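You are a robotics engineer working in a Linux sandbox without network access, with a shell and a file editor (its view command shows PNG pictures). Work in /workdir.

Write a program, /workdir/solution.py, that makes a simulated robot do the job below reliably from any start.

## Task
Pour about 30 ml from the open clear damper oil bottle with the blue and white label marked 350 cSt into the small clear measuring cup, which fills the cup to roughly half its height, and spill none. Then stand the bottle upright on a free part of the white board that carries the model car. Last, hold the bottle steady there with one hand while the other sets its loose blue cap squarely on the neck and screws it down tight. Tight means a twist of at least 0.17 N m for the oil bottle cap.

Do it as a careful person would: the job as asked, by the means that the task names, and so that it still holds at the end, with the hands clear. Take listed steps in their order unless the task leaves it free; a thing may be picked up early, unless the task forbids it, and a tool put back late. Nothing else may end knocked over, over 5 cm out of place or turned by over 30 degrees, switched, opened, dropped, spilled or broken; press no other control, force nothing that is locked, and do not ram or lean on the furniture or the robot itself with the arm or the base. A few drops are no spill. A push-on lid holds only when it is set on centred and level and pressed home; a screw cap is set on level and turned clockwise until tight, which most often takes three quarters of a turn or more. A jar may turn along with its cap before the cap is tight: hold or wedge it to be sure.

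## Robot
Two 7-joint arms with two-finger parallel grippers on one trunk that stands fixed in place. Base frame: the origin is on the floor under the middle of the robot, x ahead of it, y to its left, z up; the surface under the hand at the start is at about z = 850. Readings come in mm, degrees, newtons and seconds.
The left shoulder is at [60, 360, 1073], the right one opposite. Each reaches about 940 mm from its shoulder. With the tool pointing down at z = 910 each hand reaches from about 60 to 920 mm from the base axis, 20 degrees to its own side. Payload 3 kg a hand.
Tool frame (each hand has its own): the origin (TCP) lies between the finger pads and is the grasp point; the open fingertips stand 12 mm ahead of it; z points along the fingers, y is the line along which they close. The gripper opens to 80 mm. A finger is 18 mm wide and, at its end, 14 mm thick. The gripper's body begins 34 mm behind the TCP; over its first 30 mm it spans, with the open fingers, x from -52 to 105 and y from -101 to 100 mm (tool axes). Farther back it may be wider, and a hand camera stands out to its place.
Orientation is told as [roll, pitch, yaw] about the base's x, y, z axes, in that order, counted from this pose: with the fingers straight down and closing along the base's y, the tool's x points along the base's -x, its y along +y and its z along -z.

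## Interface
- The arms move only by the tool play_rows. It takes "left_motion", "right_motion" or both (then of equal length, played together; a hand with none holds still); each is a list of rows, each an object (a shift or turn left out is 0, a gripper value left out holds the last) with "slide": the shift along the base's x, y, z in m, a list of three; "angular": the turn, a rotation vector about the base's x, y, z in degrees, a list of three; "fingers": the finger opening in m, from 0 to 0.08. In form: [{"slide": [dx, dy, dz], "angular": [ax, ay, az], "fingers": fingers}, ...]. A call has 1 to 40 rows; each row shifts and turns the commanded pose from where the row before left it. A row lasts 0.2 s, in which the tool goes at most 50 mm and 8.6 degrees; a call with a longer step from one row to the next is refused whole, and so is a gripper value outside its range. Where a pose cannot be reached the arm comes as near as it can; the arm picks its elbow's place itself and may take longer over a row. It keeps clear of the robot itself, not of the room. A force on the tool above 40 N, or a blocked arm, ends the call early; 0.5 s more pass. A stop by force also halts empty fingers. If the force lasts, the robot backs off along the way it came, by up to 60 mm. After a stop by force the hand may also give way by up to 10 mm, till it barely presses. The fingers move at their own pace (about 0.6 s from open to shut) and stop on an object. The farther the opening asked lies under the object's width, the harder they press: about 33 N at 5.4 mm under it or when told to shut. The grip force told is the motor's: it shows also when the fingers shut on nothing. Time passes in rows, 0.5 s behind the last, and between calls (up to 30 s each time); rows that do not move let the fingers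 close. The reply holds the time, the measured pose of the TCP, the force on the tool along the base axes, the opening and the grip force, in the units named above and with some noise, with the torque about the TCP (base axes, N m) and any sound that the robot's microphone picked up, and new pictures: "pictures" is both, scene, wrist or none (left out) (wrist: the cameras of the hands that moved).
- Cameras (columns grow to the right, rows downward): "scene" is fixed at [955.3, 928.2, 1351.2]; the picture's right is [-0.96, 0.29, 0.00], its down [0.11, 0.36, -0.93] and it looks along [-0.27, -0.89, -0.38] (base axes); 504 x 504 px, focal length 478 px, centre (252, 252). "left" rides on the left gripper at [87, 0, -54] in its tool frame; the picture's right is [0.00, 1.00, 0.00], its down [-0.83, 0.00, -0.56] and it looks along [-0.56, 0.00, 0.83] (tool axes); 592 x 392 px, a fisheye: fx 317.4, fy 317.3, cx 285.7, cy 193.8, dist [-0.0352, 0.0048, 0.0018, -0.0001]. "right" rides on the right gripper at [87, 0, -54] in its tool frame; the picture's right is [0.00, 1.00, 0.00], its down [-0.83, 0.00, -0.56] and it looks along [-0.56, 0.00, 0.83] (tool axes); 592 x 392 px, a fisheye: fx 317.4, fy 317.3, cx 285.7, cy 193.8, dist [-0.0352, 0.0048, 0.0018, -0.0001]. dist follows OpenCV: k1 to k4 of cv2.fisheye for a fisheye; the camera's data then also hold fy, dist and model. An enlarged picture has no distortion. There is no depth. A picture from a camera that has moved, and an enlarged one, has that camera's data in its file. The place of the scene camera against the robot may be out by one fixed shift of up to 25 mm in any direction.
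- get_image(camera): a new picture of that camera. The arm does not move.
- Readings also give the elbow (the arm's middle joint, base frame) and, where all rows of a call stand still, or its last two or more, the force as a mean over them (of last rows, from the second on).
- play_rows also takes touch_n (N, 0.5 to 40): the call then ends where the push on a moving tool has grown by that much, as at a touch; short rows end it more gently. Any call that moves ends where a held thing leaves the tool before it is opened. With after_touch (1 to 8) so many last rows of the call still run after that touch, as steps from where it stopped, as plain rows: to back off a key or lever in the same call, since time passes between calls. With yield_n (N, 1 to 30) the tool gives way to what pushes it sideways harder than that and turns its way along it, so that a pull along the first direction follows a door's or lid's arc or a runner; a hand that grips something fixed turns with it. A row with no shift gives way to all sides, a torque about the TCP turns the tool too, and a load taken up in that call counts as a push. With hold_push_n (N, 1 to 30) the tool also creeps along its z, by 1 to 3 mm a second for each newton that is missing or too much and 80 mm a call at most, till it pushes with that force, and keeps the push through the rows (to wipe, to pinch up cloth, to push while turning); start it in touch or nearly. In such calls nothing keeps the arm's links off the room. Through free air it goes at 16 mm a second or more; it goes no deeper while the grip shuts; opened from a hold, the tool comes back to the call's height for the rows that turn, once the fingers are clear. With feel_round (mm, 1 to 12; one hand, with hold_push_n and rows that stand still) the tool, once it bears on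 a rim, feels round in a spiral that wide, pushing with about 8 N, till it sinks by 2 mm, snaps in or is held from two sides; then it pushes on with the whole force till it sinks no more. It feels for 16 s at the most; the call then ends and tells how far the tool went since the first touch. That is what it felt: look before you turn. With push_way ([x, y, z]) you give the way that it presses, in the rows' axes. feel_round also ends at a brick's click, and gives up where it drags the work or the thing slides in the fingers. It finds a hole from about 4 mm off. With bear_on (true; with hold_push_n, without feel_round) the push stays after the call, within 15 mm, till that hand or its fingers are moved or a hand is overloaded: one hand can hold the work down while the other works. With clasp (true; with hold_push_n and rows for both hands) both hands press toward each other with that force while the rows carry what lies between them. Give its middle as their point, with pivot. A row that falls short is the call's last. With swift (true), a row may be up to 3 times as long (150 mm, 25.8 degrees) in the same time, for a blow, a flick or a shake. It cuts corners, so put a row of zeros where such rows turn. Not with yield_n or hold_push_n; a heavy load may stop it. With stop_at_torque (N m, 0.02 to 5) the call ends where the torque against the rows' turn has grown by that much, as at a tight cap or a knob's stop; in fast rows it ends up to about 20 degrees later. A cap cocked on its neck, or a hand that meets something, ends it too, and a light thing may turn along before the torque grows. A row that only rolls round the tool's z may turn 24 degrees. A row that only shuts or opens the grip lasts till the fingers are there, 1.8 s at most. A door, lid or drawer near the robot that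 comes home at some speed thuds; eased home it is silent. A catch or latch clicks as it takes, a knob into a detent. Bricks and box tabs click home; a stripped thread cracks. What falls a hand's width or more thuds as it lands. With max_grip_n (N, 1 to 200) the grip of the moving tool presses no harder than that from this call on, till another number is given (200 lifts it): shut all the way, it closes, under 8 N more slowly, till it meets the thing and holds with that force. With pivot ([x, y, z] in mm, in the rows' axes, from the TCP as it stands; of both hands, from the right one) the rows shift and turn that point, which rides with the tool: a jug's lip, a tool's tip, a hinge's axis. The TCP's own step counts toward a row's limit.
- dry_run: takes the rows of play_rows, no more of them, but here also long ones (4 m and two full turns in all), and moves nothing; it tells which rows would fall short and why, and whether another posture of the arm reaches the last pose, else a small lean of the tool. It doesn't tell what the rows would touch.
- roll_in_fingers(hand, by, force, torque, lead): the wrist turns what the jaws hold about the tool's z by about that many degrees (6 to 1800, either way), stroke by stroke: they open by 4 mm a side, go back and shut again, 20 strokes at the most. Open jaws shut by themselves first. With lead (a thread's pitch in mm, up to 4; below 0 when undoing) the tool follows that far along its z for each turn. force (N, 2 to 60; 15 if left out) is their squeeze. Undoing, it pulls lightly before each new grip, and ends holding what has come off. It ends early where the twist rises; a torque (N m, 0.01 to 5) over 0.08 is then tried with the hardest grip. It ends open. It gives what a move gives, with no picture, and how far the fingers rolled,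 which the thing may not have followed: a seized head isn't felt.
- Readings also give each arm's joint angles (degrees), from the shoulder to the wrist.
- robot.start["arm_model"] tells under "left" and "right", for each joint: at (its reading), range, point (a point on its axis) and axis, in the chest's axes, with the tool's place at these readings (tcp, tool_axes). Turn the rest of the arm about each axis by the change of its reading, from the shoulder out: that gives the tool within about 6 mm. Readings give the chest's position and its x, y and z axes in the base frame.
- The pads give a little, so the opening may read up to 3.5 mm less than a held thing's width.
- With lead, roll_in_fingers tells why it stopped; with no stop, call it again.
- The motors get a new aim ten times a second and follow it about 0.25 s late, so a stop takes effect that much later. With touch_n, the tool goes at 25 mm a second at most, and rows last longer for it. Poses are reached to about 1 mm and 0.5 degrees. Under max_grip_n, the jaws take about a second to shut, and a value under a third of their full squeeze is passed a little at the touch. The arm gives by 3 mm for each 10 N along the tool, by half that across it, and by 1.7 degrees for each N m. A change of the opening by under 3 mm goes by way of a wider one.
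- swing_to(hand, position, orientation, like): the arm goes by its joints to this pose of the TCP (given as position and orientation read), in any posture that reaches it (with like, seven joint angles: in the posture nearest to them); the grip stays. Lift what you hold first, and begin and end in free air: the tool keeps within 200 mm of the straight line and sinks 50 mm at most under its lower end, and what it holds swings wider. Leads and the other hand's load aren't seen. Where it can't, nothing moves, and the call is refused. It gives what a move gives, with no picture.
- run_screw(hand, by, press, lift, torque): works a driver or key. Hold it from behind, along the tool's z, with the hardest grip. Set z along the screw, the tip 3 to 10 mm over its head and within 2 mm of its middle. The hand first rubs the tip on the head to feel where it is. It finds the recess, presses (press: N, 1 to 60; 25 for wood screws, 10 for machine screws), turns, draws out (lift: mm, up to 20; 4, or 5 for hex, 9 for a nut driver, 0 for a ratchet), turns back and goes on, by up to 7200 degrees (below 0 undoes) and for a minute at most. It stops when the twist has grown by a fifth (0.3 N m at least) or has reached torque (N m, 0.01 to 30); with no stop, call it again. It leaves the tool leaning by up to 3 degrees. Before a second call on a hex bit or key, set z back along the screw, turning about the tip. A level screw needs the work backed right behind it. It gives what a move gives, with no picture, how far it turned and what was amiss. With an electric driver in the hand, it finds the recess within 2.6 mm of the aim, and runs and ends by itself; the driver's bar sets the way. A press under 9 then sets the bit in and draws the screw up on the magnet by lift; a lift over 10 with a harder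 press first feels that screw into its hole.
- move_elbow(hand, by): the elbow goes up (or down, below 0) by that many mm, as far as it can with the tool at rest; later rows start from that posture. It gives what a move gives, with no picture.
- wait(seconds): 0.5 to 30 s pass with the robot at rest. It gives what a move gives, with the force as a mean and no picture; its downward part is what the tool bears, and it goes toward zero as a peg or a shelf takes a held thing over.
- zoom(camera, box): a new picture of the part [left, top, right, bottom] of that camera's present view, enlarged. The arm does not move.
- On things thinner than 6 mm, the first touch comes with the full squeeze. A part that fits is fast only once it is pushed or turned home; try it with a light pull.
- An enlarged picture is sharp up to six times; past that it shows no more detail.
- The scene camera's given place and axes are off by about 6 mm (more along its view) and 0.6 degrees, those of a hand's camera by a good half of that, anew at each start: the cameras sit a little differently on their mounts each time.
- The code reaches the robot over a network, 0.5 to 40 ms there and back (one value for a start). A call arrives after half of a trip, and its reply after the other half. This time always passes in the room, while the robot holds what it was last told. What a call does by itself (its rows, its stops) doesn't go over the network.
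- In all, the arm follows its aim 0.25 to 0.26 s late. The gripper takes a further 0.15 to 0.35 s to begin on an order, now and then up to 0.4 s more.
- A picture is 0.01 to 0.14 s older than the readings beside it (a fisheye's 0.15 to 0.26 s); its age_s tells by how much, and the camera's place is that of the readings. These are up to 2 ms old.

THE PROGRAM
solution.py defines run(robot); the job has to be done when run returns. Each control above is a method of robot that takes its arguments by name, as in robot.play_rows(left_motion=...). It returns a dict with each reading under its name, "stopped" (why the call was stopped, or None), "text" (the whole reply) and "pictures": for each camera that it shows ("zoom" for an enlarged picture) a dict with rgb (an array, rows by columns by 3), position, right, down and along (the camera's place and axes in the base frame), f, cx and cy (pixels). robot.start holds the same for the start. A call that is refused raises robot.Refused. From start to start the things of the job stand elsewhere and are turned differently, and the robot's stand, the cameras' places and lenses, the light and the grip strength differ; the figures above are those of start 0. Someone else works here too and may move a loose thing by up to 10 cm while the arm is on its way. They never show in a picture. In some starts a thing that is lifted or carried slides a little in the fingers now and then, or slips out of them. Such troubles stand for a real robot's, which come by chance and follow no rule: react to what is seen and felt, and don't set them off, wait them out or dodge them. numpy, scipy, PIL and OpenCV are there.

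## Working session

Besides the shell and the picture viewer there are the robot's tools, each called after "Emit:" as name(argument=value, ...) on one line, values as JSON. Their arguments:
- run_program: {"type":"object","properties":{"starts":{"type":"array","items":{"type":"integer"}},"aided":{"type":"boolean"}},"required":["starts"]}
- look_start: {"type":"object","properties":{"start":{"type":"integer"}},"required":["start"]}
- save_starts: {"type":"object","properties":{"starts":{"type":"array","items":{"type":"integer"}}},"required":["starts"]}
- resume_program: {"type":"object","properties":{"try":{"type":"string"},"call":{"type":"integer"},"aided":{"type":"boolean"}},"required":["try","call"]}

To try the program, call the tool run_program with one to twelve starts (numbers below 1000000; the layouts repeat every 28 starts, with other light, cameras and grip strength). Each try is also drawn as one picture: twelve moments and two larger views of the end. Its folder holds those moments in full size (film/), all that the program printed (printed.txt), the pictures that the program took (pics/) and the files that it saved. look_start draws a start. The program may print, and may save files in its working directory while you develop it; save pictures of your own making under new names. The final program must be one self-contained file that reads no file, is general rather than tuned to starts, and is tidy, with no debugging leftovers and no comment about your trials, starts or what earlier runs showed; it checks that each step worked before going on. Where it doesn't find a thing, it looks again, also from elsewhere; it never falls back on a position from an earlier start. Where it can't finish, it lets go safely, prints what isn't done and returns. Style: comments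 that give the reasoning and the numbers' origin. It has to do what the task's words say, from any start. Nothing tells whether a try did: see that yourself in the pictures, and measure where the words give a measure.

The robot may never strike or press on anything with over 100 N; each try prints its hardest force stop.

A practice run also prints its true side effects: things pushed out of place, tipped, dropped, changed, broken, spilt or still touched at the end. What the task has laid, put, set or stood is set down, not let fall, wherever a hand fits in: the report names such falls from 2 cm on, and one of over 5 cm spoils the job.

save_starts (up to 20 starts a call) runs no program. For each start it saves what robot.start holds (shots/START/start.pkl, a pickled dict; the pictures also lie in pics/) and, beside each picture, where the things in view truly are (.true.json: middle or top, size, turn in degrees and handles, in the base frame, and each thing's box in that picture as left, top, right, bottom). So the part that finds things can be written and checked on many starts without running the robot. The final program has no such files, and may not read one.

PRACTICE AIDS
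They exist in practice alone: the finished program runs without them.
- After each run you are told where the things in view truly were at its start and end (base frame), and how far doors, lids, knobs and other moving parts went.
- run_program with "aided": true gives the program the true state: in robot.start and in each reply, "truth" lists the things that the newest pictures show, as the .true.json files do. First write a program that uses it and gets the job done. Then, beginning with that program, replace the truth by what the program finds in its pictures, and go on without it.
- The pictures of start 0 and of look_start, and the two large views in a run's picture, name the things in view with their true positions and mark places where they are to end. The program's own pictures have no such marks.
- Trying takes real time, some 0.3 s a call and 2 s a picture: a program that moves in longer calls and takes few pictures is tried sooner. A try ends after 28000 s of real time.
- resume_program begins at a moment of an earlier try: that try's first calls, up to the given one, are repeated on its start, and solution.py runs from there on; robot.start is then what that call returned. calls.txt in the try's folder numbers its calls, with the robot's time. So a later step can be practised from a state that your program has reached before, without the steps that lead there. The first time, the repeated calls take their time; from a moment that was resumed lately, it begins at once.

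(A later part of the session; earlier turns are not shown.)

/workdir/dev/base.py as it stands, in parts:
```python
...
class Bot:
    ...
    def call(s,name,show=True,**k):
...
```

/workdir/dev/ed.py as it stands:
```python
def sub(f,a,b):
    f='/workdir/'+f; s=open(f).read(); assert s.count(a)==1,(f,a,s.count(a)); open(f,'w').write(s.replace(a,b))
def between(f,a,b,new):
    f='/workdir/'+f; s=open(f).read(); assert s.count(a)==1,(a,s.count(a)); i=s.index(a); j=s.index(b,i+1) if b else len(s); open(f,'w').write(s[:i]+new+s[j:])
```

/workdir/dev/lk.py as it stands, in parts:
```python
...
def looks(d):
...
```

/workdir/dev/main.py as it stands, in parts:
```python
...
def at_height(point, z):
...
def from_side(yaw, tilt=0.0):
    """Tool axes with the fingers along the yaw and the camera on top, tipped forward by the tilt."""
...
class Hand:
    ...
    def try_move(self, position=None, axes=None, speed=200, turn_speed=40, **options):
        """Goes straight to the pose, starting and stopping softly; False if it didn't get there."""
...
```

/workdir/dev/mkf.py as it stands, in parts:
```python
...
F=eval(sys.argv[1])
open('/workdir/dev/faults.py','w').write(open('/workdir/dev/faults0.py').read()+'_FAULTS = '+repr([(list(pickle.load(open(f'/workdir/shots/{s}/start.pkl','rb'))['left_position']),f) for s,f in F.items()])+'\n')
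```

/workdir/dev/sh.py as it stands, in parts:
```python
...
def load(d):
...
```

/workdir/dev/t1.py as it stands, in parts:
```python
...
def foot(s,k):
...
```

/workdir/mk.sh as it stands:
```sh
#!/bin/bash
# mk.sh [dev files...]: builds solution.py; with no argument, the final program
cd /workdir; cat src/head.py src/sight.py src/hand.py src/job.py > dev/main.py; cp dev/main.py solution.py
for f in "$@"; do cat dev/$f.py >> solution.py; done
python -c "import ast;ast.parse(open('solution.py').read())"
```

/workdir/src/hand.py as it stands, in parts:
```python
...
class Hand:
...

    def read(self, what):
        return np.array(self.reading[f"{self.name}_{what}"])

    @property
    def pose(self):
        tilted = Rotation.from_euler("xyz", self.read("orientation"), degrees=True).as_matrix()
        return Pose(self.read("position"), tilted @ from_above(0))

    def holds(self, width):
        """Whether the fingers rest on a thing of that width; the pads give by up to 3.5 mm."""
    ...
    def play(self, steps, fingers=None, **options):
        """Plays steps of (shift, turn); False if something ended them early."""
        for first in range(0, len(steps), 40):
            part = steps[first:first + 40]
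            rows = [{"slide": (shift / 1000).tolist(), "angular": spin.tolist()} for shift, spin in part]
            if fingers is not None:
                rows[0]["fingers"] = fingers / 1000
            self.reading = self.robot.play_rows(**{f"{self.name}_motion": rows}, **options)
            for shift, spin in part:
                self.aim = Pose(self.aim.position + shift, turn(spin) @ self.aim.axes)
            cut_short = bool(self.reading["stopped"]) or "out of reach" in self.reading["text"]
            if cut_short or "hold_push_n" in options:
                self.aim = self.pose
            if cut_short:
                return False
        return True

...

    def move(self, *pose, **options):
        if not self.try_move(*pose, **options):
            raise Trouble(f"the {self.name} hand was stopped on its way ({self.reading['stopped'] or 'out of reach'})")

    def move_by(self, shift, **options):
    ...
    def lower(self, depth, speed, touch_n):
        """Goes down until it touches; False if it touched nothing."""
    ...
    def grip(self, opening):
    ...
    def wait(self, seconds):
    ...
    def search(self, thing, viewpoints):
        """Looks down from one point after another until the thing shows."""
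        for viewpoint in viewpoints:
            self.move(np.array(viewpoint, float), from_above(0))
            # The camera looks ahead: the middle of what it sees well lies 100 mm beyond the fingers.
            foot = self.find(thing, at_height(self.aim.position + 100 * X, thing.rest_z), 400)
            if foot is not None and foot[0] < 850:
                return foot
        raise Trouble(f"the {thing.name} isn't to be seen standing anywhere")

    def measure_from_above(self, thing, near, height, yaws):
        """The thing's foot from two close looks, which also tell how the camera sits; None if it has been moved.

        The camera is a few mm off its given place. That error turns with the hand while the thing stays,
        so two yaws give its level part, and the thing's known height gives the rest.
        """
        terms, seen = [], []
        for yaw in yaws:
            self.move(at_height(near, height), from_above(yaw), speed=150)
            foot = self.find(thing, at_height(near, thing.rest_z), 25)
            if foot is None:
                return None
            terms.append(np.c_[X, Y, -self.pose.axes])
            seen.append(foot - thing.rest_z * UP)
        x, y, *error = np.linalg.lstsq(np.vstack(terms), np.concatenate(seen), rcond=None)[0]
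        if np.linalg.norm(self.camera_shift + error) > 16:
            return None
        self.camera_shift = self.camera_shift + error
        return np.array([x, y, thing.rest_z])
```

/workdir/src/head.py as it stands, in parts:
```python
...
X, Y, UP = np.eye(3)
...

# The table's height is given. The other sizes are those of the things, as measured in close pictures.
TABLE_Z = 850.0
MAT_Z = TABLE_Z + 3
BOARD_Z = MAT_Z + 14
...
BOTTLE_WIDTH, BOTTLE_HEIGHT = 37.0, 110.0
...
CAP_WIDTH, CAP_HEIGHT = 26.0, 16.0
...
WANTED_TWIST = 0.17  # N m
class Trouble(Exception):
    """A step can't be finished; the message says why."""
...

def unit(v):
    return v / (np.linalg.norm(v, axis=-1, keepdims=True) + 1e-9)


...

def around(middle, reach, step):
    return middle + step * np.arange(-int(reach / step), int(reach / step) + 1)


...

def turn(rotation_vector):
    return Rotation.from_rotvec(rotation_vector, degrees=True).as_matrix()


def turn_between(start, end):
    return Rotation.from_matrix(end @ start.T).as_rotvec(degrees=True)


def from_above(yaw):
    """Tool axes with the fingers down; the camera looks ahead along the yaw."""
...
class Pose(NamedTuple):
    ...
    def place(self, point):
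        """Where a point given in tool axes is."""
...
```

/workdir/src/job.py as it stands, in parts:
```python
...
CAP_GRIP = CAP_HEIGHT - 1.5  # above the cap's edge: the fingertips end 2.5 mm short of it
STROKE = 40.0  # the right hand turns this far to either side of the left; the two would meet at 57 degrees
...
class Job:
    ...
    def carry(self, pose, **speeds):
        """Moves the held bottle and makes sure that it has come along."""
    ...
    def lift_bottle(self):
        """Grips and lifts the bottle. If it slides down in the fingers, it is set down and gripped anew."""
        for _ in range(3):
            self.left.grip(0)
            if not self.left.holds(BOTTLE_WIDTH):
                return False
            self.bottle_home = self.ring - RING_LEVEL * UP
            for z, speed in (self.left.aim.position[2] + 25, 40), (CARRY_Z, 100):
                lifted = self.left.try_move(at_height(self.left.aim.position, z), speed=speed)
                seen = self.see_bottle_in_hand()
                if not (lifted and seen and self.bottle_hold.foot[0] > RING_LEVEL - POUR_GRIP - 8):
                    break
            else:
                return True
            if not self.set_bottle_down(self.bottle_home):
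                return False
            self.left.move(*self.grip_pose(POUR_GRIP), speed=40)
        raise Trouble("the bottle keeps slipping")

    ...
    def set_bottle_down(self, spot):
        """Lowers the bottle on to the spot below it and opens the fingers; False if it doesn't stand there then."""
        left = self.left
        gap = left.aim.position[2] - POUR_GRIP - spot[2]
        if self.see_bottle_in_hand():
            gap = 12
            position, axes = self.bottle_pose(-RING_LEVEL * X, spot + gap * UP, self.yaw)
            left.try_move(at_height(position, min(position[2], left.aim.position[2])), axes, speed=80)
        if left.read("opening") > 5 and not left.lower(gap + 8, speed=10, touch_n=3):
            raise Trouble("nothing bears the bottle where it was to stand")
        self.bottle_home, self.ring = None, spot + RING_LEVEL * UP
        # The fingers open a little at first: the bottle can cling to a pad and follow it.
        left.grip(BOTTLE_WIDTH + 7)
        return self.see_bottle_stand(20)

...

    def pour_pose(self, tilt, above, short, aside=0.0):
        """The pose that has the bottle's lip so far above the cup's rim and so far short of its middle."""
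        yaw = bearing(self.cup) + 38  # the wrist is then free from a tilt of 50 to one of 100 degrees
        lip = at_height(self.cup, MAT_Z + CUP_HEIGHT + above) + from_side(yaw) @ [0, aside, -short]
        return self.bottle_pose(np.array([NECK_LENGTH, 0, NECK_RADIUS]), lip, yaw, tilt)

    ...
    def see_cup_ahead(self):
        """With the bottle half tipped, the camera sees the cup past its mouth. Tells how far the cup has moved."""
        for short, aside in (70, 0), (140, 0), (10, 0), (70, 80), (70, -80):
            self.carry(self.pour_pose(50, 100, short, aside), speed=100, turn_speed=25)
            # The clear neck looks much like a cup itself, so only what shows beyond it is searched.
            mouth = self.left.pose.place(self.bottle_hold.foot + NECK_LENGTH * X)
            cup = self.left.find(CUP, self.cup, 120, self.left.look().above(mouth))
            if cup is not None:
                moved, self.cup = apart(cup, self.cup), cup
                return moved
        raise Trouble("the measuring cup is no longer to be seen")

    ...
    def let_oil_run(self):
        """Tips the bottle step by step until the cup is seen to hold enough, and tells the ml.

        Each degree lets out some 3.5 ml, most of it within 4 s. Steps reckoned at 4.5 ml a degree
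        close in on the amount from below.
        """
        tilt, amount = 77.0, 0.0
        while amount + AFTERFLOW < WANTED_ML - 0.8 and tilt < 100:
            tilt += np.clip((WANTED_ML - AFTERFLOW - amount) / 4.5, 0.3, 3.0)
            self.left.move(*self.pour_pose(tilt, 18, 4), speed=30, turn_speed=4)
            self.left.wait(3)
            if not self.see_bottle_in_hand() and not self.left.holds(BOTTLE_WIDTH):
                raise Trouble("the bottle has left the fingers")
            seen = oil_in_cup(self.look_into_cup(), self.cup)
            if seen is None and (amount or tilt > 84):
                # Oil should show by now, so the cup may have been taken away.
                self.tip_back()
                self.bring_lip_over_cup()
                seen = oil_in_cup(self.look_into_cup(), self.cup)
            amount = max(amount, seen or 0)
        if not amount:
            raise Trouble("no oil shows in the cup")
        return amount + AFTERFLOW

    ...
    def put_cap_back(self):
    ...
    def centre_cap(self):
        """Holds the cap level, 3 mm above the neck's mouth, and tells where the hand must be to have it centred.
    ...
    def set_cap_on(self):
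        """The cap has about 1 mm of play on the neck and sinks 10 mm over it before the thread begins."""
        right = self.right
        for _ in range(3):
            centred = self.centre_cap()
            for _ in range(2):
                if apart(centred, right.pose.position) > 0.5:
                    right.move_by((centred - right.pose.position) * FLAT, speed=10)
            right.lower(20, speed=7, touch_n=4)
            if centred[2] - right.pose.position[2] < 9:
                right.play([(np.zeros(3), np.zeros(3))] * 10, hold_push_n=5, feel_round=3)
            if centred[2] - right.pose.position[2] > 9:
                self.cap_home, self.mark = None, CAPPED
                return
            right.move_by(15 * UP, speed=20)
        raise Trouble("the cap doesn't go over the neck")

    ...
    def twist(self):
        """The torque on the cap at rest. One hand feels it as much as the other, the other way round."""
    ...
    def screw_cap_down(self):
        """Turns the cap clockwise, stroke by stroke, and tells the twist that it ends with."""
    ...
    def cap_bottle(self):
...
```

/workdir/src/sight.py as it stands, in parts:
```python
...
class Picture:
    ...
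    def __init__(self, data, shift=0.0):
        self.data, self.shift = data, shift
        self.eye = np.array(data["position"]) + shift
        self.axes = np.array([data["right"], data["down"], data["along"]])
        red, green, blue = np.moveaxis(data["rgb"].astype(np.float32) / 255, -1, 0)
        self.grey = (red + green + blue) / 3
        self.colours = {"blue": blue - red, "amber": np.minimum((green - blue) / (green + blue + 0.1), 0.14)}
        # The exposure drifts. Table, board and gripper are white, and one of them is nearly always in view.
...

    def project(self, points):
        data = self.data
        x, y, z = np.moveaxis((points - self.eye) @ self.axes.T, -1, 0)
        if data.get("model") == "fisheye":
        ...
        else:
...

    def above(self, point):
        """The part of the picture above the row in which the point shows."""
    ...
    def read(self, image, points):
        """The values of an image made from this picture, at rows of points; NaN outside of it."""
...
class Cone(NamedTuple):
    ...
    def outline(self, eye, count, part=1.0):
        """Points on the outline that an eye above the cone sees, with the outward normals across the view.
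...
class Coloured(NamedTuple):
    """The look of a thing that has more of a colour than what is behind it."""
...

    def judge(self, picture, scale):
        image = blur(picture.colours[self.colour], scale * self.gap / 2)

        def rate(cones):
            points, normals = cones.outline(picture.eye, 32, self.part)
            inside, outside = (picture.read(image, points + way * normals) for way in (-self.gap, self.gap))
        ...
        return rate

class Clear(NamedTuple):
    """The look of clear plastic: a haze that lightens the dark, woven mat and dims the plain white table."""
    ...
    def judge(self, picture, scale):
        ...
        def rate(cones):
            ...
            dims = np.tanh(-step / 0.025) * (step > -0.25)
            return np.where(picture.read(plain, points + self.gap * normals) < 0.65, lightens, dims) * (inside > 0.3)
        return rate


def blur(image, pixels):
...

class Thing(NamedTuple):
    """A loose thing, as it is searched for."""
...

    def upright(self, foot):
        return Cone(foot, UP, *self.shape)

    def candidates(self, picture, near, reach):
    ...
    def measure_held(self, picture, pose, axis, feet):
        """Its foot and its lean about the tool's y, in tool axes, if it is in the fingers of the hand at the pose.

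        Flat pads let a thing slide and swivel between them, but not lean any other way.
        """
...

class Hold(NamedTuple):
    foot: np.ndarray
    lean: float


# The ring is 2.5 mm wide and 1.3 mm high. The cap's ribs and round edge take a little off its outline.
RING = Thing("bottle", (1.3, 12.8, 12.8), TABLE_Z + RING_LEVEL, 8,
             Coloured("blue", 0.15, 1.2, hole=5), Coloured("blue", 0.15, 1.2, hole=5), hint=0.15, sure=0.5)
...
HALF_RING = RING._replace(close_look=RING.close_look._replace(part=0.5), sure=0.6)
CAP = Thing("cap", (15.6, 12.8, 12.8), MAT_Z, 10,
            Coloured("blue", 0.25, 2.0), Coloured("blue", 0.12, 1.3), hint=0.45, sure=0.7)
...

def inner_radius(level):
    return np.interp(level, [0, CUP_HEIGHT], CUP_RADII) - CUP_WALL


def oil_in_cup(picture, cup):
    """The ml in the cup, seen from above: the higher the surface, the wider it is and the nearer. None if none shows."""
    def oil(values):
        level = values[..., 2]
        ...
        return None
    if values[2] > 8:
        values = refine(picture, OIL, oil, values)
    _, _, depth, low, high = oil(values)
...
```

View /workdir/view/a.png

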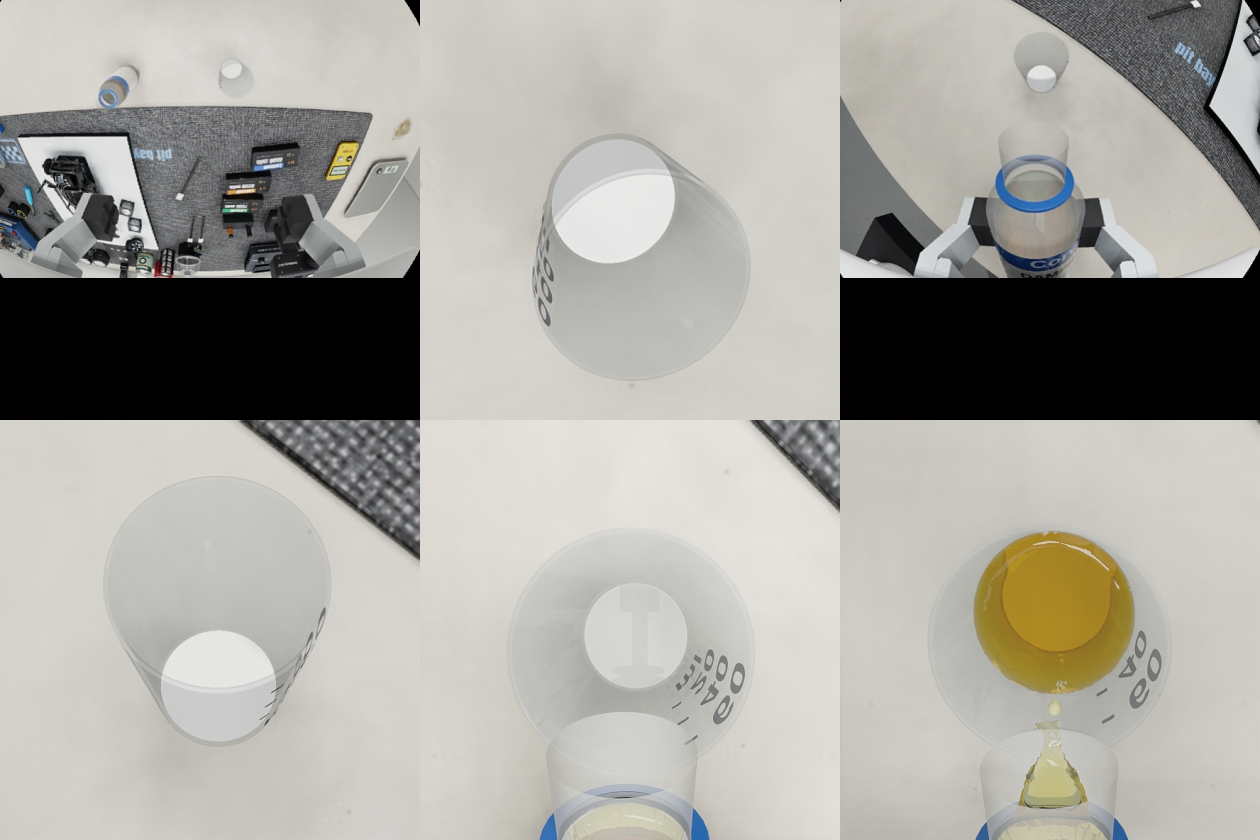

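```bash
cd /workdir; for s in 019_start7 019_start10; do grep -E 'set_bottle_down|cap_bottle t|leave_bottle|@ bottle|= [0-9]+ bottle' runs/$s/log.txt | tail -22 | cut -c1-175; echo; done
```

```text
135 play_ r screw_cap_down<cap_bottle t 180.1 [682.8, -114.1, 978.8] F [1.5, -0.2, -0.3] T [-0.02, -0.01, 0.02] Lz 0.02 o 24.7 32.8  
136 play_ r screw_cap_down<cap_bottle t 183.8 [683.5, -115.5, 977.8] F [2.1, -4.1, 4.0] T [-0.02, 0.0, 0.0] Lz 0.0 o 24.7 33.0  
137 play_ r screw_cap_down<cap_bottle t 185.8 [683.6, -116.2, 977.8] F [-0.5, 0.7, 0.4] T [0.0, -0.04, 0.03] Lz -0.02 o 35.8 0.2  
138 play_ r screw_cap_down<cap_bottle t 189.7 [681.9, -113.1, 977.7] F [-0.8, -0.9, 0.1] T [0.0, 0.02, 0.01] Lz 0.04 o 35.8 0.0  
139 play_ r screw_cap_down<cap_bottle t 190.8 [682.6, -113.6, 977.9] F [2.0, -1.7, 1.1] T [-0.02, -0.01, 0.02] Lz 0.0 o 24.7 32.8  
140 play_ r screw_cap_down<cap_bottle t 192.1 [682.6, -114.0, 977.8] F [-1.2, -0.7, -1.3] T [0.01, 0.05, -0.08] Lz 0.07 o 24.7 32.9 STOP stopped in row 4 (right hand): the tor
141 play_ r screw_cap_down<cap_bottle t 193.2 [682.6, -113.8, 977.7] F [0.3, -0.4, -0.6] T [0.01, 0.01, 0.19] Lz -0.2 o 24.7 33.2  
144 play_ r screw_cap_down<cap_bottle t 196.3 [682.7, -113.9, 977.7] F [0.6, -0.5, 0.3] T [-0.03, 0.0, 0.22] Lz -0.23 o 24.7 33.6  
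147 play_ r screw_cap_down<cap_bottle t 199.4 [682.8, -114.1, 977.7] F [0.0, -0.9, 0.1] T [-0.03, 0.04, 0.24] Lz -0.24 o 24.7 33.3  
150 play_ r screw_cap_down<cap_bottle t 202.6 [682.7, -114.3, 977.6] F [0.1, -0.2, 0.6] T [-0.01, -0.02, 0.29] Lz -0.32 o 24.7 33.0  
153 play_ r screw_cap_down<cap_bottle t 205.7 [682.8, -114.3, 977.6] F [0.3, 0.0, 0.2] T [-0.01, 0.0, 0.29] Lz -0.33 o 24.7 33.1  
156 play_ r cap_bottle t 208.6 [682.7, -114.2, 977.6] F [0.0, 0.1, 0.0] T [0.0, 0.0, -0.03] Lz -0.01 o 45.2 0.0  
157 play_ r cap_bottle t 211.5 [683.0, -113.9, 1086.9] F [-0.9, 0.6, 0.0] T [0.0, -0.02, 0.02] Lz 0.0 o 45.2 0.1  
   = 159 bottle [ 682.1 -115.9  961.4] rating 0.99 err [0.1 0.1 0.6]
160 play_ l leave_bottle<let_go t 212.7 [682.9, -115.2, 920.9] F [0.3, 0.0, 0.5] T [0.03, 0.02, 0.05] Lz 0.05 o 44.2 0.1  
     @ bottle [677.0, -121.0, 922.0] tilt 1
   = 162 bottle [ 678.4 -120.7  961.3] rating 0.98 err [1.4 0.3 0.5]
163 play_ l leave_bottle<let_go t 214.1 [679.0, -120.5, 921.2] F [0.1, 0.8, -0.5] T [-0.02, -0.01, -0.01] Lz -0.01 o 43.7 0.1  
164 play_ l leave_bottle<let_go t 215.6 [679.0, -120.5, 921.2] F [0.4, -0.4, -0.3] T [0.0, -0.01, -0.04] Lz -0.04 o 53.9 0.0  
   = 166 bottle [ 678.1 -121.5  961.2] rating 0.98 err [ 1.1 -0.5  0.4]
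167 play_ l leave_bottle<let_go t 216.6 [679.1, -121.5, 920.9] F [-0.2, 0.3, -0.4] T [0.01, -0.02, -0.03] Lz -0.03 o 53.9 0.2  
168 play_ l leave_bottle<let_go t 219.9 [590.0, -145.0, 956.8] F [-0.6, 0.1, -0.1] T [0.02, 0.03, 0.05] Lz 0.05 o 53.9 0.1  

131 play_ r screw_cap_down<cap_bottle t 167.2 [681.8, -18.0, 977.9] F [-0.9, 0.2, 0.2] T [-0.02, -0.01, -0.01] Lz 0.01 o 35.6 0.1  
132 play_ r screw_cap_down<cap_bottle t 170.9 [679.8, -16.8, 978.7] F [0.6, -0.4, -0.2] T [0.0, 0.0, -0.01] Lz 0.0 o 35.6 0.0  
133 play_ r screw_cap_down<cap_bottle t 172.0 [680.5, -17.4, 978.8] F [2.9, -1.6, 0.9] T [-0.02, -0.05, -0.02] Lz 0.01 o 24.7 42.3  
134 play_ r screw_cap_down<cap_bottle t 175.7 [681.3, -17.7, 978.1] F [2.1, -3.3, 2.5] T [-0.05, -0.27, 0.04] Lz -0.01 o 24.7 42.1  
135 play_ r screw_cap_down<cap_bottle t 178.0 [681.4, -18.1, 978.1] F [-0.7, 0.1, -0.1] T [0.0, 0.01, -0.01] Lz -0.02 o 35.9 0.0  
136 play_ r screw_cap_down<cap_bottle t 181.9 [680.2, -16.6, 979.0] F [-0.5, -0.4, -0.3] T [-0.01, 0.0, 0.03] Lz 0.03 o 35.9 0.0  
137 play_ r screw_cap_down<cap_bottle t 183.2 [680.3, -16.9, 979.0] F [1.7, -1.4, 0.0] T [-0.06, -0.04, 0.0] Lz 0.03 o 24.3 41.7  
138 play_ r screw_cap_down<cap_bottle t 184.6 [680.6, -16.7, 978.8] F [0.4, -2.0, 0.3] T [-0.01, 0.0, -0.05] Lz 0.02 o 24.3 41.7 STOP stopped in row 4 (right hand): the torque
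139 play_ r screw_cap_down<cap_bottle t 185.7 [680.5, -16.8, 978.8] F [1.3, -0.4, 0.2] T [0.0, 0.0, 0.19] Lz -0.23 o 24.3 42.1  
142 play_ r screw_cap_down<cap_bottle t 188.8 [680.6, -16.9, 978.8] F [0.6, 0.6, -0.8] T [0.01, 0.0, 0.16] Lz -0.21 o 24.3 41.6  
145 play_ r screw_cap_down<cap_bottle t 191.9 [680.7, -17.0, 978.7] F [-0.3, 0.5, 0.7] T [0.0, -0.01, 0.27] Lz -0.25 o 24.3 42.0  
148 play_ r screw_cap_down<cap_bottle t 195.0 [680.9, -16.9, 978.4] F [1.3, -0.4, 0.4] T [0.08, -0.02, 0.27] Lz -0.31 o 24.3 42.3  
151 play_ r cap_bottle t 198.2 [680.9, -16.9, 978.5] F [0.1, -0.3, -0.2] T [0.02, 0.03, -0.01] Lz 0.02 o 45.5 0.0  
152 play_ r cap_bottle t 201.1 [680.3, -16.9, 1088.4] F [0.5, -0.9, -0.3] T [-0.04, 0.01, -0.01] Lz 0.01 o 45.5 0.1  
   = 154 bottle [679.4 -17.3 962. ] rating 0.99 err [-1.6  0.7  1.2]
155 play_ l leave_bottle<let_go t 202.1 [680.8, -18.2, 920.9] F [0.5, -0.2, 0.4] T [0.0, 0.03, 0.01] Lz 0.01 o 44.5 0.1  
   = 157 bottle [681.1 -18.2 961.7] rating 0.99 err [-0.9  0.8  0.9]
158 play_ l leave_bottle<let_go t 203.1 [680.7, -18.3, 919.8] F [-0.4, 0.6, 0.0] T [-0.02, -0.01, 0.0] Lz 0.0 o 44.5 0.2  
159 play_ l leave_bottle<let_go t 204.2 [681.0, -17.4, 919.9] F [0.5, -0.1, 0.6] T [0.04, 0.0, -0.01] Lz -0.01 o 54.3 0.1  
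   = 161 bottle [681.3 -18.2 961.7] rating 0.99 err [-0.7  0.8  0.9]
162 play_ l leave_bottle<let_go t 205.2 [681.0, -17.4, 919.9] F [0.3, 0.5, 0.4] T [-0.01, 0.01, 0.0] Lz 0.0 o 54.3 0.2  
163 play_ l leave_bottle<let_go t 208.5 [592.7, -41.7, 955.8] F [0.0, -0.4, -0.3] T [0.01, 0.0, 0.01] Lz 0.01 o 54.3 0.0  
```

```bash
cd /workdir; cat > dev/rel.py <<'E'
import sys,glob,re,pickle,numpy as np
np.set_printoptions(precision=0,suppress=True)
for d in [d for g in sys.argv[1:] for d in sorted(glob.glob('/workdir/runs/'+g))]:
    S=pickle.load(open(d+'/looks.pkl','rb')); o=[]; prev=None
    for s in S:
        if s['kind']!='pic' or 'bottle' not in s['truth']: continue
        b=s['truth']['bottle']; c=np.array(b['centre'])
        if prev is not None and c[2]<925 and c[0]>600 and prev[2]<960 and abs(b['tilt'])<30 and (np.abs(c-prev)[:2].max()>1.5): o.append(f"{s['n']}{s['who'][17:30]} {(c-prev)[:2]} t{b['tilt']}")
        prev=c
    print(d[-11:],*o)
E
python dev/rel.py '018*' '019*' '02*'; grep -B8 -A12 'set_bottle_down<stand_bottle.*STOP' runs/019_start7/log.txt | cut -c1-160 | tail -16
```

```text
/018_start1
019_start10 104set_bottle_do [-3. -4.] t1
019_start16 161leave_bottle [-2.  3.] t0
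019_start20
019_start22 109set_bottle_do [ 2. -3.] t0
/019_start4
/019_start7 161leave_bottle [-5. -5.] t1
020_start11
020_start13
020_start23
020_start24
020_start25
020_start26
/020_start8 110set_bottle_do [-6.  3.] t1 160leave_bottle [ 2. -3.] t0
/020_start9 115set_bottle_do [0. 2.] t0
/021_start2 147set_bottle_do [2. 5.] t0
021_start25 190leave_bottle [-3.  0.] t0
021_start27 198leave_bottle [ 2. -3.] t0
/021_start3
   = 104 held bottle (array([32.5,  0.5,  0.1]), -0.3) rating 0.96
   = 105 held bottle (array([32.4,  0.6,  0.1]), -0.8) rating 0.96
106 play_ l set_bottle_down<stand_bottle t 135.6 [682.1, -116.2, 940.1] F [0.4, -0.5, -0.8] T [0.02, 0.0, -0.01] Lz -0.01 o 35.0 33.5  
107 play_ l set_bottle_down<stand_bottle t 137.8 [681.7, -115.3, 928.8] F [-0.3, 0.6, 0.9] T [0.02, 0.04, 0.03] Lz 0.03 o 35.0 33.3 STOP stopped in row 8 (left 
108 play_ l set_bottle_down<stand_bottle t 138.9 [681.7, -115.3, 928.7] F [-0.6, -0.2, -0.1] T [-0.02, -0.01, 0.0] Lz 0.0 o 44.1 0.1  
     @ bottle [682.0, -115.0, 922.0] tilt 0
   = 110 bottle [ 683.  -115.5  960.7] rating 0.87 err [ 1.  -0.5 -0.1]
111 play_ l cap_bottle t 140.3 [683.1, -115.6, 920.7] F [-0.8, 0.3, 0.0] T [0.04, 0.02, 0.0] Lz 0.0 o 44.1 0.0  
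112 play_ l cap_bottle t 141.9 [683.2, -115.7, 920.7] F [-0.3, -0.6, 0.1] T [0.02, 0.0, -0.02] Lz -0.02 o 34.7 33.3  
   = 114 bottle [ 683.4 -116.5  960.9] rating 0.87 err [ 1.4 -0.5  0.1]
115 play_ r centre_cap<set_cap_on t 145.7 [684.6, -116.1, 1040.4] F [0.0, 0.6, 0.2] T [-0.03, 0.01, -0.01] Lz -0.01 o 24.6 33.0  
     @ cap [684.0, -117.0, 1034.0] tilt 0
   = 117 held cap (array([-0.3, -0.6, 13.8]), -0.7) rating 0.94
118 play_ r centre_cap<set_cap_on t 148.0 [684.3, -115.9, 993.9] F [0.2, -0.4, -0.2] T [0.0, -0.02, 0.04] Lz 0.03 o 24.6 33.0  
119 wait r centre_cap<set_cap_on t 149.0 [684.3, -115.9, 994.2] F [0.3, 0.0, 0.2] T [-0.02, 0.0, -0.02] Lz -0.03 o 24.6 32.5  
     @ cap [684.0, -117.0, 988.0] tilt 1
```

```bash
cd /workdir; python - <<'E'
import sys; sys.path.insert(0,'/workdir/dev')
from ed import *
J='src/job.py'
sub(J,'''            left.try_move(at_height(position, min(position[2], left.aim.position[2])), axes, speed=80)
''','''            if position[2] < left.aim.position[2]:
                left.try_move(position, axes, speed=80)
''')
sub(J,'''        for short, aside in (70, 0), (140, 0), (10, 0), (70, 80), (70, -80):
            self.carry(self.pour_pose(50, 100, short, aside), speed=100, turn_speed=25)
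''','''        for above, short in (100, 70), (100, 140), (100, 10), (190, 90):
            self.carry(self.pour_pose(50, above, short), speed=100, turn_speed=25)
''')
sub(J,'def pour_pose(self, tilt, above, short, aside=0.0):','def pour_pose(self, tilt, above, short):')
sub(J,'''+ from_side(yaw) @ [0, aside, -short]''','''- short * from_side(yaw)[:, 2]''')
sub(J,'''        for _ in range(3):
            centred = self.centre_cap()''','''        for reach in 3, 4, 5:
            centred = self.centre_cap()''')
sub(J,'feel_round=3','feel_round=reach')
E
sed -n '/    def screw_cap_down/,$p' src/job.py
```

```text
    def screw_cap_down(self):
        """Turns the cap clockwise, stroke by stroke, and tells the twist that it ends with."""
        right = self.right
        start = from_above(self.yaw + STROKE)
        turned = best = 0.0
        for _ in range(9):
            right.grip(CAP_WIDTH + 10)
            # The edge of a cap that is set on lies 10 mm below the mouth; the thread takes it 2 mm lower.
            right.move(at_height(self.mouth, BOARD_Z + BOTTLE_HEIGHT - 11 + CAP_GRIP), start, speed=20)
            right.grip(0)
            if not right.holds(CAP_WIDTH):
                raise Trouble("the cap isn't on the neck")
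            # Freely until the cap begins to bite, with a light push to start the thread; then by small steps.
            right.play([(np.zeros(3), -5 * UP)] * int(STROKE / 2.5), hold_push_n=4, stop_at_torque=0.15)
            while -turn_between(start, right.aim.axes)[2] < 2 * STROKE - 3:
                right.move(axes=turn(-3 * UP) @ right.aim.axes, turn_speed=15)
                best = max(best, self.twist())
                if best > 1.5 * WANTED_TWIST:
                    return best
            turned += 2 * STROKE
            if turned > 450 and best > 1.15 * WANTED_TWIST:
                return best
        raise Trouble(f"the cap takes no more than {best:.2f} N m")

    def cap_bottle(self):
        if self.cap_home is None:
            raise Trouble("the cap isn't in hand")
        self.left.move(*self.grip_pose(STEADY_GRIP), speed=20)
        self.left.grip(0)
        if not (self.left.holds(BOTTLE_WIDTH) and self.see_bottle_stand(8)):
            raise Trouble("the left hand has no hold on the bottle")
        self.mouth = self.ring + NECK_LENGTH * UP
        self.set_cap_on()
        twist = self.screw_cap_down()
        self.right.grip(CAP_WIDTH + 20)
        self.right.move_by(110 * UP, speed=80)
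        if not self.cap_is_home():
            raise Trouble("the cap isn't seen to sit squarely on the neck")
        print(f"The cap is tight at {twist:.2f} N m.")

    # ---- the end

    def let_go(self):
        """Leaves both hands empty and clear, whatever has been done; what is still carried goes back to its place."""
        left, right = self.left, self.right
        if right.aim.position[2] < BOARD_Z + 190:
            if self.cap_home is None:
                right.grip(CAP_WIDTH + 20)
            right.move(at_height(right.aim.position, BOARD_Z + 190), speed=80)
        if self.bottle_home is not None:
            self.yaw = level_yaw(self.bottle_home)
            left.move(at_height(left.aim.position, CARRY_Z), from_side(level_yaw(left.aim.position)), speed=60)
            left.move(at_height(self.bottle_home, CARRY_Z), from_side(self.yaw), speed=120, turn_speed=30)
            self.set_bottle_down(self.bottle_home)
        if self.ring is not None and np.linalg.norm(left.aim.position - self.ring) < 60:
            self.leave_bottle()
        if self.cap_home is not None:
            left.move_by([-60, 60, 130], speed=100)
            self.put_cap_back()
            right.move_by(150 * UP, speed=100)


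def run(robot):
    job = Job(robot)
    steps = [("pouring the oil", job.pour), ("standing the bottle on the board", job.stand_bottle),
             ("capping the bottle", job.cap_bottle)]
    try:
        while steps:
            steps[0][1]()
            steps.pop(0)
    except (Trouble, robot.Refused) as trouble:
        print(f"Stopped: {trouble}. Not done: {', '.join(name for name, _ in steps)}.")
    try:
        job.let_go()
    except (Trouble, robot.Refused) as trouble:
        print(f"The hands couldn't be cleared: {trouble}.")
```

```bash
cd /workdir; python - <<'E'
import sys; sys.path.insert(0,'/workdir/dev')
from ed import *
J='src/job.py'; S='src/sight.py'; H='src/hand.py'; D='src/head.py'

# ---- head
sub(D,'''# The table's height is given. The other sizes are those of the things, as measured in close pictures.
''','''# The table's height is given with the robot. The other sizes are the things' own, the same wherever they stand.
''')
sub(D,'''def unit(v):''','''def unit(v):''')
sub(D,'''def around(middle, reach, step):
''','''def around(middle, reach, step):
    """Evenly spaced values within reach of a middle one."""
''')
sub(D,'''def turn(rotation_vector):
''','''def turn(rotation_vector):
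    """The matrix of a turn."""
''')
sub(D,'''def turn_between(start, end):
''','''def turn_between(start, end):
    """The rotation vector that takes one set of tool axes to another."""
''')

# ---- sight
sub(S,'''        self.colours = {"blue"''','''        # Amber is capped at what a thin layer of oil gives, so that the outer edge counts, not those within.
        self.colours = {"blue"''')
sub(S,'''    def project(self, points):
''','''    def project(self, points):
        """The pixels at which the points show, by OpenCV's fisheye model or, if enlarged, through a pinhole."""
''')
sub(S,'''    def judge(self, picture, scale):
        image = blur(''','''    def judge(self, picture, scale):
        """A function that rates each piece of the outlines of cones; the scale is in pixels to the mm."""
        image = blur(''')
sub(S,'''    def judge(self, picture, scale):
        grey =''','''    def judge(self, picture, scale):
        """As Coloured.judge."""
        grey =''')
between(S,'''        def rate(cones):
            points, normals = cones.outline(picture.eye, 32''','''class Clear''','''        def pieces(cones):
            points, normals = cones.outline(picture.eye, 32, self.part)
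            inside, outside = (picture.read(image, points + way * normals) for way in (-self.gap, self.gap))
            if self.hole:
                outside = np.maximum(outside, picture.read(image, points - self.hole * normals))
            return np.tanh((inside - outside) / self.contrast)
        return pieces


''')
sub(S,'''        def rate(cones):''','''        def pieces(cones):''')
sub(S,'''            return np.where(picture.read(plain, points + self.gap * normals) < 0.65, lightens, dims) * (inside > 0.3)
        return rate
''','''            return np.where(picture.read(plain, points + self.gap * normals) < 0.65, lightens, dims) * (inside > 0.3)
        return pieces
''')
sub(S,'''    def upright(self, foot):
''','''    def upright(self, foot):
        """Its cone, standing at the foot."""
''')
sub(S,'''        """Its foot and its lean about the tool's y, in tool axes, if it is in the fingers of the hand at the pose.

        Flat pads let''','''        """How it sits in the fingers of the hand at the pose, or None. Its axis and the feet to try are in tool axes.

        Flat pads let''')
sub(S,'''class Hold(NamedTuple):
    foot: np.ndarray
    lean: float


''','')
sub(S,'''class Thing(NamedTuple):''','''class Hold(NamedTuple):
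    """How a thing sits in the fingers."""
    foot: np.ndarray  # of its cone, in tool axes
    lean: float  # about the tool's y


class Thing(NamedTuple):''')
sub(S,'''# The ring is 2.5 mm wide and 1.3 mm high. The cap's ribs and round edge take a little off its outline.
RING =''','''# A rating is about the share of the outline that shows. A close look must find more than half of it,
# which things of other shapes don't offer; from afar, where the ring is a pixel or two wide, less will do.
RING =''')
sub(S,'''CAP = Thing("cap"''','''# The cap's ribs and round edge take 0.4 mm off its outline.
CAP = Thing("cap"''')
sub(S,'''def inner_radius(level):
''','''def inner_radius(level):
    """Of the cup, at a level above its foot."""
''')
sub(S,'''    """The ml in the cup, seen from above: the higher the surface, the wider it is and the nearer. None if none shows."""
''','''    """The ml in the cup, or None. The higher the surface, the wider and the nearer it is, seen from above."""
''')
sub(S,'''    if values[2] > 8:
''','''    if values[2] > 8:  # a thinner layer is too pale for a finer fit
''')

# ---- hand
sub(H,'''    def read(self, what):
''','''    def read(self, what):
        """One of this hand's readings, as of its last call."""
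''')
sub(H,'''    def pose(self):
''','''    def pose(self):
        """The measured pose."""
''')
sub(H,'''        for first in range(0, len(steps), 40):''','''        for first in range(0, len(steps), 40):  # a call takes 40 rows at most''')
sub(H,'''    def move(self, *pose, **options):
''','''    def move(self, *pose, **options):
        """As try_move, where the job can't go on without getting there."""
''')
sub(H,'''            raise Trouble(f"the {self.name} hand was stopped on its way ({self.reading['stopped'] or 'out of reach'})")''',
'''            raise Trouble(f"the {self.name} hand was stopped ({self.reading['stopped'] or 'out of reach'})")''')
sub(H,'''            # The camera looks ahead: the middle of what it sees well lies 100 mm beyond the fingers.
''','''            # The camera looks ahead: the middle of what it sees well lies 100 mm beyond the fingers.
            # What lies more than 850 mm ahead is too far away to work on.
''')
sub(H,'''        """The thing's foot from two close looks, which also tell how the camera sits; None if it has been moved.

        The camera is a few mm off its given place.''','''        """The thing's foot from two close looks, which also tell how the camera sits; None if it has been moved.

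        The camera is up to some 12 mm off its given place.''')
sub(H,'''That error turns with the hand while the thing stays,
        so two yaws give its level part, and the thing's known height gives the rest.''','''That error turns with the hand while the thing
        stays, so two yaws give its level part, and the thing's known height gives the rest.''')
s=open('/workdir/'+H).read().rstrip()+'\n\n\n'; open('/workdir/'+H,'w').write(s)

# ---- job
between(J,'''    def screw_cap_down(self):''','''    def cap_bottle(self):''','''    def screw_cap_down(self):
        """Turns the cap clockwise, stroke by stroke, and tells the twist that it ends with.

        It aims at half as much again as is asked, since the torque readings scatter by 0.02 N m. If the
        pads slip before that, a smaller margin will do once the thread has had well over a full turn.
        """
        right = self.right
        start = from_above(self.yaw + STROKE)
        best = 0.0
        for strokes in range(1, 10):
            right.grip(CAP_WIDTH + 10)
            # The edge of a cap that is set on lies 10 mm below the mouth; the thread takes it 2 mm lower.
            right.move(at_height(self.mouth, BOARD_Z + BOTTLE_HEIGHT - 11 + CAP_GRIP), start, speed=20)
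            right.grip(0)
            if not right.holds(CAP_WIDTH):
                raise Trouble("the cap isn't on the neck")
            # It turns in one go, with a light push to start the thread, until the cap bites; the rest of
            # such a stroke goes by steps of 3 degrees, each of which adds some 0.04 N m.
            right.play([(np.zeros(3), -5 * UP)] * round(2 * STROKE / 5), hold_push_n=4, stop_at_torque=0.15)
            while -turn_between(start, right.aim.axes)[2] < 2 * STROKE - 3:
                right.move(axes=turn(-3 * UP) @ right.aim.axes, turn_speed=15)
                best = max(best, self.twist())
                if best > 1.5 * WANTED_TWIST:
                    return best
            if strokes * 2 * STROKE > 450 and best > 1.15 * WANTED_TWIST:
                return best
        raise Trouble(f"the cap takes no more than {best:.2f} N m")

''')
sub(J,'''            left.move_by([-60, 60, 130], speed=100)
            self.put_cap_back()
''','''            left.move_by(np.array([-60, 60, 130]), speed=100)
            x, y, _ = self.ring - self.cap_home
            right.move(axes=from_above(np.degrees(np.arctan2(y, x))))  # its narrow side toward the bottle
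            self.put_cap_back()
''')
sub(J,'''        Each degree lets out some 3.5 ml, most of it within 4 s. Steps reckoned at 4.5 ml a degree
        close in on the amount from below.
''','''        The surface in the lying bottle, 110 by 35 mm, rises by 1 mm against the lip with each degree,
        which lets out some 3.5 ml. Steps reckoned at 4.5 ml a degree close in on the amount from below.
        The first one ends at 80 degrees, where the oil reaches the lip.
''')
sub(J,'''            self.left.wait(3)
''','''            self.left.wait(3)  # the oil is thick
''')
E
./mk.sh; awk 'length>120{print FILENAME": "FNR": "length}' src/head.py src/sight.py src/hand.py src/job.py; sed -n '1,215p' src/job.py
```

```text
src/job.py: 59: 123
# ----------------------------------------------------------------------------------------- the job

LEFT_SHOULDER = np.array([60.0, 360.0, 1073.0])
# Places of the TCP to search from, the likeliest first; from each, the camera sees some 800 mm across.
BOTTLE_VIEWS = [(360, 60, 1200), (500, 100, 1200), (320, -100, 1150), (320, 300, 1150)]
CUP_VIEWS = [(520, 330, 1130), (430, 230, 1130), (600, 430, 1130), (620, 200, 1130), (400, 450, 1130), (450, 0, 1130)]
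RIGHT_VIEWS = [(540, -150, 1130), (450, -80, 1180), (600, -250, 1100), (420, -300, 1130)]
LEFT_REST, RIGHT_REST = np.array([480.0, 300.0, 1060.0]), np.array([450.0, -430.0, 1180.0])

# The gripper's body reaches 52 mm below a level hand. To pour, it grips high enough to clear the table;
# to steady the bottle, as low as the board lets it, which leaves the other hand room to turn.
POUR_GRIP, STEADY_GRIP = 62.0, 54.0
CARRY_Z = 1040.0  # the bottle's foot then passes over the car, 100 mm high
AFTERFLOW = 1.0  # ml that still run out while the bottle is tipped back
CAP_GRIP = CAP_HEIGHT - 1.5  # above the cap's edge: the fingertips end 2.5 mm short of it
STROKE = 40.0  # the right hand turns this far to either side of the left; the two would meet at 57 degrees


def bearing(point):
    """The direction from the left shoulder to the point."""
    x, y, _ = point - LEFT_SHOULDER
    return np.degrees(np.arctan2(y, x))


def level_yaw(point):
    """The yaw at which the left hand is level at the point with its joints far from their ends (by the arm's model)."""
    return bearing(point) + np.interp(apart(point, LEFT_SHOULDER), [300, 500, 700, 850], [95, 70, 52, 38])


def room_for_hand(bottle, yaw, cup):
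    """The gap between the cup and the left hand as it comes up to the bottle, going by the gripper's given size."""
    _, aside, ahead = (cup - bottle) * FLAT @ from_side(yaw)
    return min(max(ahead + 34, abs(aside) - 101), max(ahead - 12, abs(aside) - 60)) - CUP_RADII[1]


class Job:
    def __init__(self, robot):
        self.left, self.right = Hand(robot, "left"), Hand(robot, "right")
        self.cup = None  # its foot
        self.ring = None  # where the bottle's ring is while the bottle stands
        self.mouth = None  # of the standing bottle, as the right camera has it
        self.bottle_home = self.cap_home = None  # where each stood, for as long as it is off the ground
        self.bottle_hold = None  # how it was last seen to sit in the fingers
        self.mark = RING  # what the standing bottle is known by
        self.yaw = 0.0  # of the left hand at the standing bottle

    # ---- the bottle

    def see_bottle_in_hand(self):
        """Measures how the bottle sits in the fingers, for it can slide and swivel there. False if it isn't there."""
        feet = np.arange(-10, 56), [-2, 0, 2], around(0, 8, 1)
        hold = HALF_RING.measure_held(self.left.look(), self.left.pose, X, feet)
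        if hold is None or self.left.read("opening") < 2 * NECK_RADIUS - 4:
            return False
        self.bottle_hold = hold
        return True

    def bottle_pose(self, point, target, yaw, tilt=0.0):
        """The hand's pose that tips the bottle by the tilt and brings a point of it, told from the ring, to the target."""
        foot, lean = self.bottle_hold
        axes = from_side(yaw, tilt + lean)
        return Pose(target - axes @ (foot + turn(lean * Y) @ point), axes)

    def carry(self, pose, **speeds):
        """Moves the held bottle and makes sure that it has come along."""
        for _ in range(2):
            arrived = self.left.try_move(*pose, **speeds)
            if not self.see_bottle_in_hand() and not self.see_bottle_in_hand():
                raise Trouble("the bottle has left the fingers")
            if arrived:
                return
        raise Trouble("the left hand can't go on with the bottle")

    def grip_pose(self, level, back=0.0, above=0.0):
        """The left hand's pose for gripping the standing bottle so far above its foot, or short of that."""
        axes = from_side(self.yaw)
        return Pose(self.ring + (level - RING_LEVEL + above) * UP - back * axes[:, 2], axes)

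    def see_bottle_stand(self, reach):
        """Measures the bottle anew; False if it doesn't stand within reach of where it was."""
        ring = self.left.find(self.mark, self.ring, reach)
        if ring is None or apart(ring, self.ring) > reach:
            return False
        self.ring = ring
        return True

    def reach_for_bottle(self, turns):
        """Brings the open fingers round the bottle; False if it has been moved or something is in the way."""
        yaws = level_yaw(self.ring) + np.array(turns)
        self.yaw = max(yaws, key=lambda yaw: min(room_for_hand(self.ring, yaw, self.cup), 15))
        # Elbow out and wrist bent back: from this posture the hand can tip forward all the way.
        self.left.swing(*self.grip_pose(POUR_GRIP, 100, 160), [bearing(self.ring) + 50, 20, 0, 130, -110, 70, -30])
        for back, above in (100, 160), (100, 40), (45, 25):
            self.left.move(*self.grip_pose(POUR_GRIP, back, above), speed=120)
            if not self.see_bottle_stand(6):
                return False
        return self.left.try_move(*self.grip_pose(POUR_GRIP), speed=40, touch_n=8)

    def lift_bottle(self):
        """Grips and lifts the bottle. If it slides down in the fingers, it is set down and gripped anew."""
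        for _ in range(3):
            self.left.grip(0)
            if not self.left.holds(BOTTLE_WIDTH):
                return False
            self.bottle_home = self.ring - RING_LEVEL * UP
            for z, speed in (self.left.aim.position[2] + 25, 40), (CARRY_Z, 100):
                lifted = self.left.try_move(at_height(self.left.aim.position, z), speed=speed)
                seen = self.see_bottle_in_hand()
                if not (lifted and seen and self.bottle_hold.foot[0] > RING_LEVEL - POUR_GRIP - 8):
                    break
            else:
                return True
            if not self.set_bottle_down(self.bottle_home):
                return False
            self.left.move(*self.grip_pose(POUR_GRIP), speed=40)
        raise Trouble("the bottle keeps slipping")

    def take_bottle(self):
        self.right.move(RIGHT_REST, from_above(0))
        self.cup = self.left.search(CUP, CUP_VIEWS)
        turns = [0, -15, 15, -30]
        for _ in range(5):
            near = self.left.search(RING, BOTTLE_VIEWS)
            self.ring = self.left.measure_from_above(RING, near, TABLE_Z + 180, (0, -90))
            self.left.move_by(70 * UP)
            if self.ring is None:
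                continue
            if self.reach_for_bottle(turns):
                if self.lift_bottle():
                    return
            elif self.left.reading["stopped"]:
                turns = turns[1:] + turns[:1]
            self.left.grip(80)
            self.left.move(at_height(self.left.aim.position, TABLE_Z + 220), speed=100)
            self.left.swing(np.array(BOTTLE_VIEWS[0], float), from_above(0), self.left.first_posture)
        raise Trouble("the bottle couldn't be picked up")

    def set_bottle_down(self, spot):
        """Lowers the bottle on to the spot below it and opens the fingers; False if it doesn't stand there then."""
        left = self.left
        gap = left.aim.position[2] - POUR_GRIP - spot[2]
        if self.see_bottle_in_hand():
            gap = 12
            position, axes = self.bottle_pose(-RING_LEVEL * X, spot + gap * UP, self.yaw)
            if position[2] < left.aim.position[2]:
                left.try_move(position, axes, speed=80)
        if left.read("opening") > 5 and not left.lower(gap + 8, speed=10, touch_n=3):
            raise Trouble("nothing bears the bottle where it was to stand")
        self.bottle_home, self.ring = None, spot + RING_LEVEL * UP
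        # The fingers open a little at first: the bottle can cling to a pad and follow it.
        left.grip(BOTTLE_WIDTH + 7)
        return self.see_bottle_stand(20)

    def leave_bottle(self):
        """Opens the fingers by steps, centred on the standing bottle each time, and draws the hand back."""
        level = self.left.aim.position[2] - self.ring[2] + RING_LEVEL
        for opening in BOTTLE_WIDTH + 7, BOTTLE_WIDTH + 17:
            self.left.grip(opening)
            if self.see_bottle_stand(20):
                self.left.move(*self.grip_pose(level), speed=20)
        self.left.move(*self.grip_pose(level, 90, 35), speed=60)

    # ---- pouring

    def pour_pose(self, tilt, above, short):
        """The pose that has the bottle's lip so far above the cup's rim and so far short of its middle."""
        yaw = bearing(self.cup) + 38  # the wrist is then free from a tilt of 50 to one of 100 degrees
        lip = at_height(self.cup, MAT_Z + CUP_HEIGHT + above) - short * from_side(yaw)[:, 2]
        return self.bottle_pose(np.array([NECK_LENGTH, 0, NECK_RADIUS]), lip, yaw, tilt)

    def upright_pose(self):
        position, _ = self.pour_pose(0, 180, 110)
        return Pose(position, from_side(level_yaw(position)))

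    def see_cup_ahead(self):
        """With the bottle half tipped, the camera sees the cup past its mouth. Tells how far the cup has moved."""
        for above, short in (100, 70), (100, 140), (100, 10), (190, 90):
            self.carry(self.pour_pose(50, above, short), speed=100, turn_speed=25)
            # The clear neck looks much like a cup itself, so only what shows beyond it is searched.
            mouth = self.left.pose.place(self.bottle_hold.foot + NECK_LENGTH * X)
            cup = self.left.find(CUP, self.cup, 120, self.left.look().above(mouth))
            if cup is not None:
                moved, self.cup = apart(cup, self.cup), cup
                return moved
        raise Trouble("the measuring cup is no longer to be seen")

    def look_into_cup(self):
        picture = self.left.look()
        return self.left.zoom(picture, self.cup + 35 * UP, 42)

    def bring_lip_over_cup(self):
        """Ends at a tilt at which the oil doesn't yet run, with the cup seen to be under the lip."""
        was_over_it = False
        for _ in range(5):
            if self.see_cup_ahead() > 12:
                was_over_it = False
                continue
            self.carry(self.pour_pose(68, 35, 4), speed=60, turn_speed=15)
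            self.left.move(*self.pour_pose(74, 20, 4), speed=30, turn_speed=8)
            # The neck hides a third of the rim from here. If the rest is unclear, the view from farther back decides.
            if was_over_it or CUP._replace(sure=0.42).measure(self.look_into_cup(), self.cup, reach=5) is not None:
                return
            was_over_it = True
            self.left.move(*self.pour_pose(60, 60, 10), speed=60, turn_speed=20)
        raise Trouble("the measuring cup doesn't stay in one place")

    def tip_back(self):
        """Stops the flow, and lets the last drop fall while the lip is still over the cup."""
        self.left.move(*self.pour_pose(68, 35, 4), speed=60, turn_speed=20)
        self.left.wait(2)

    def let_oil_run(self):
        """Tips the bottle step by step until the cup is seen to hold enough, and tells the ml.

        The surface in the lying bottle, 110 by 35 mm, rises by 1 mm against the lip with each degree,
```

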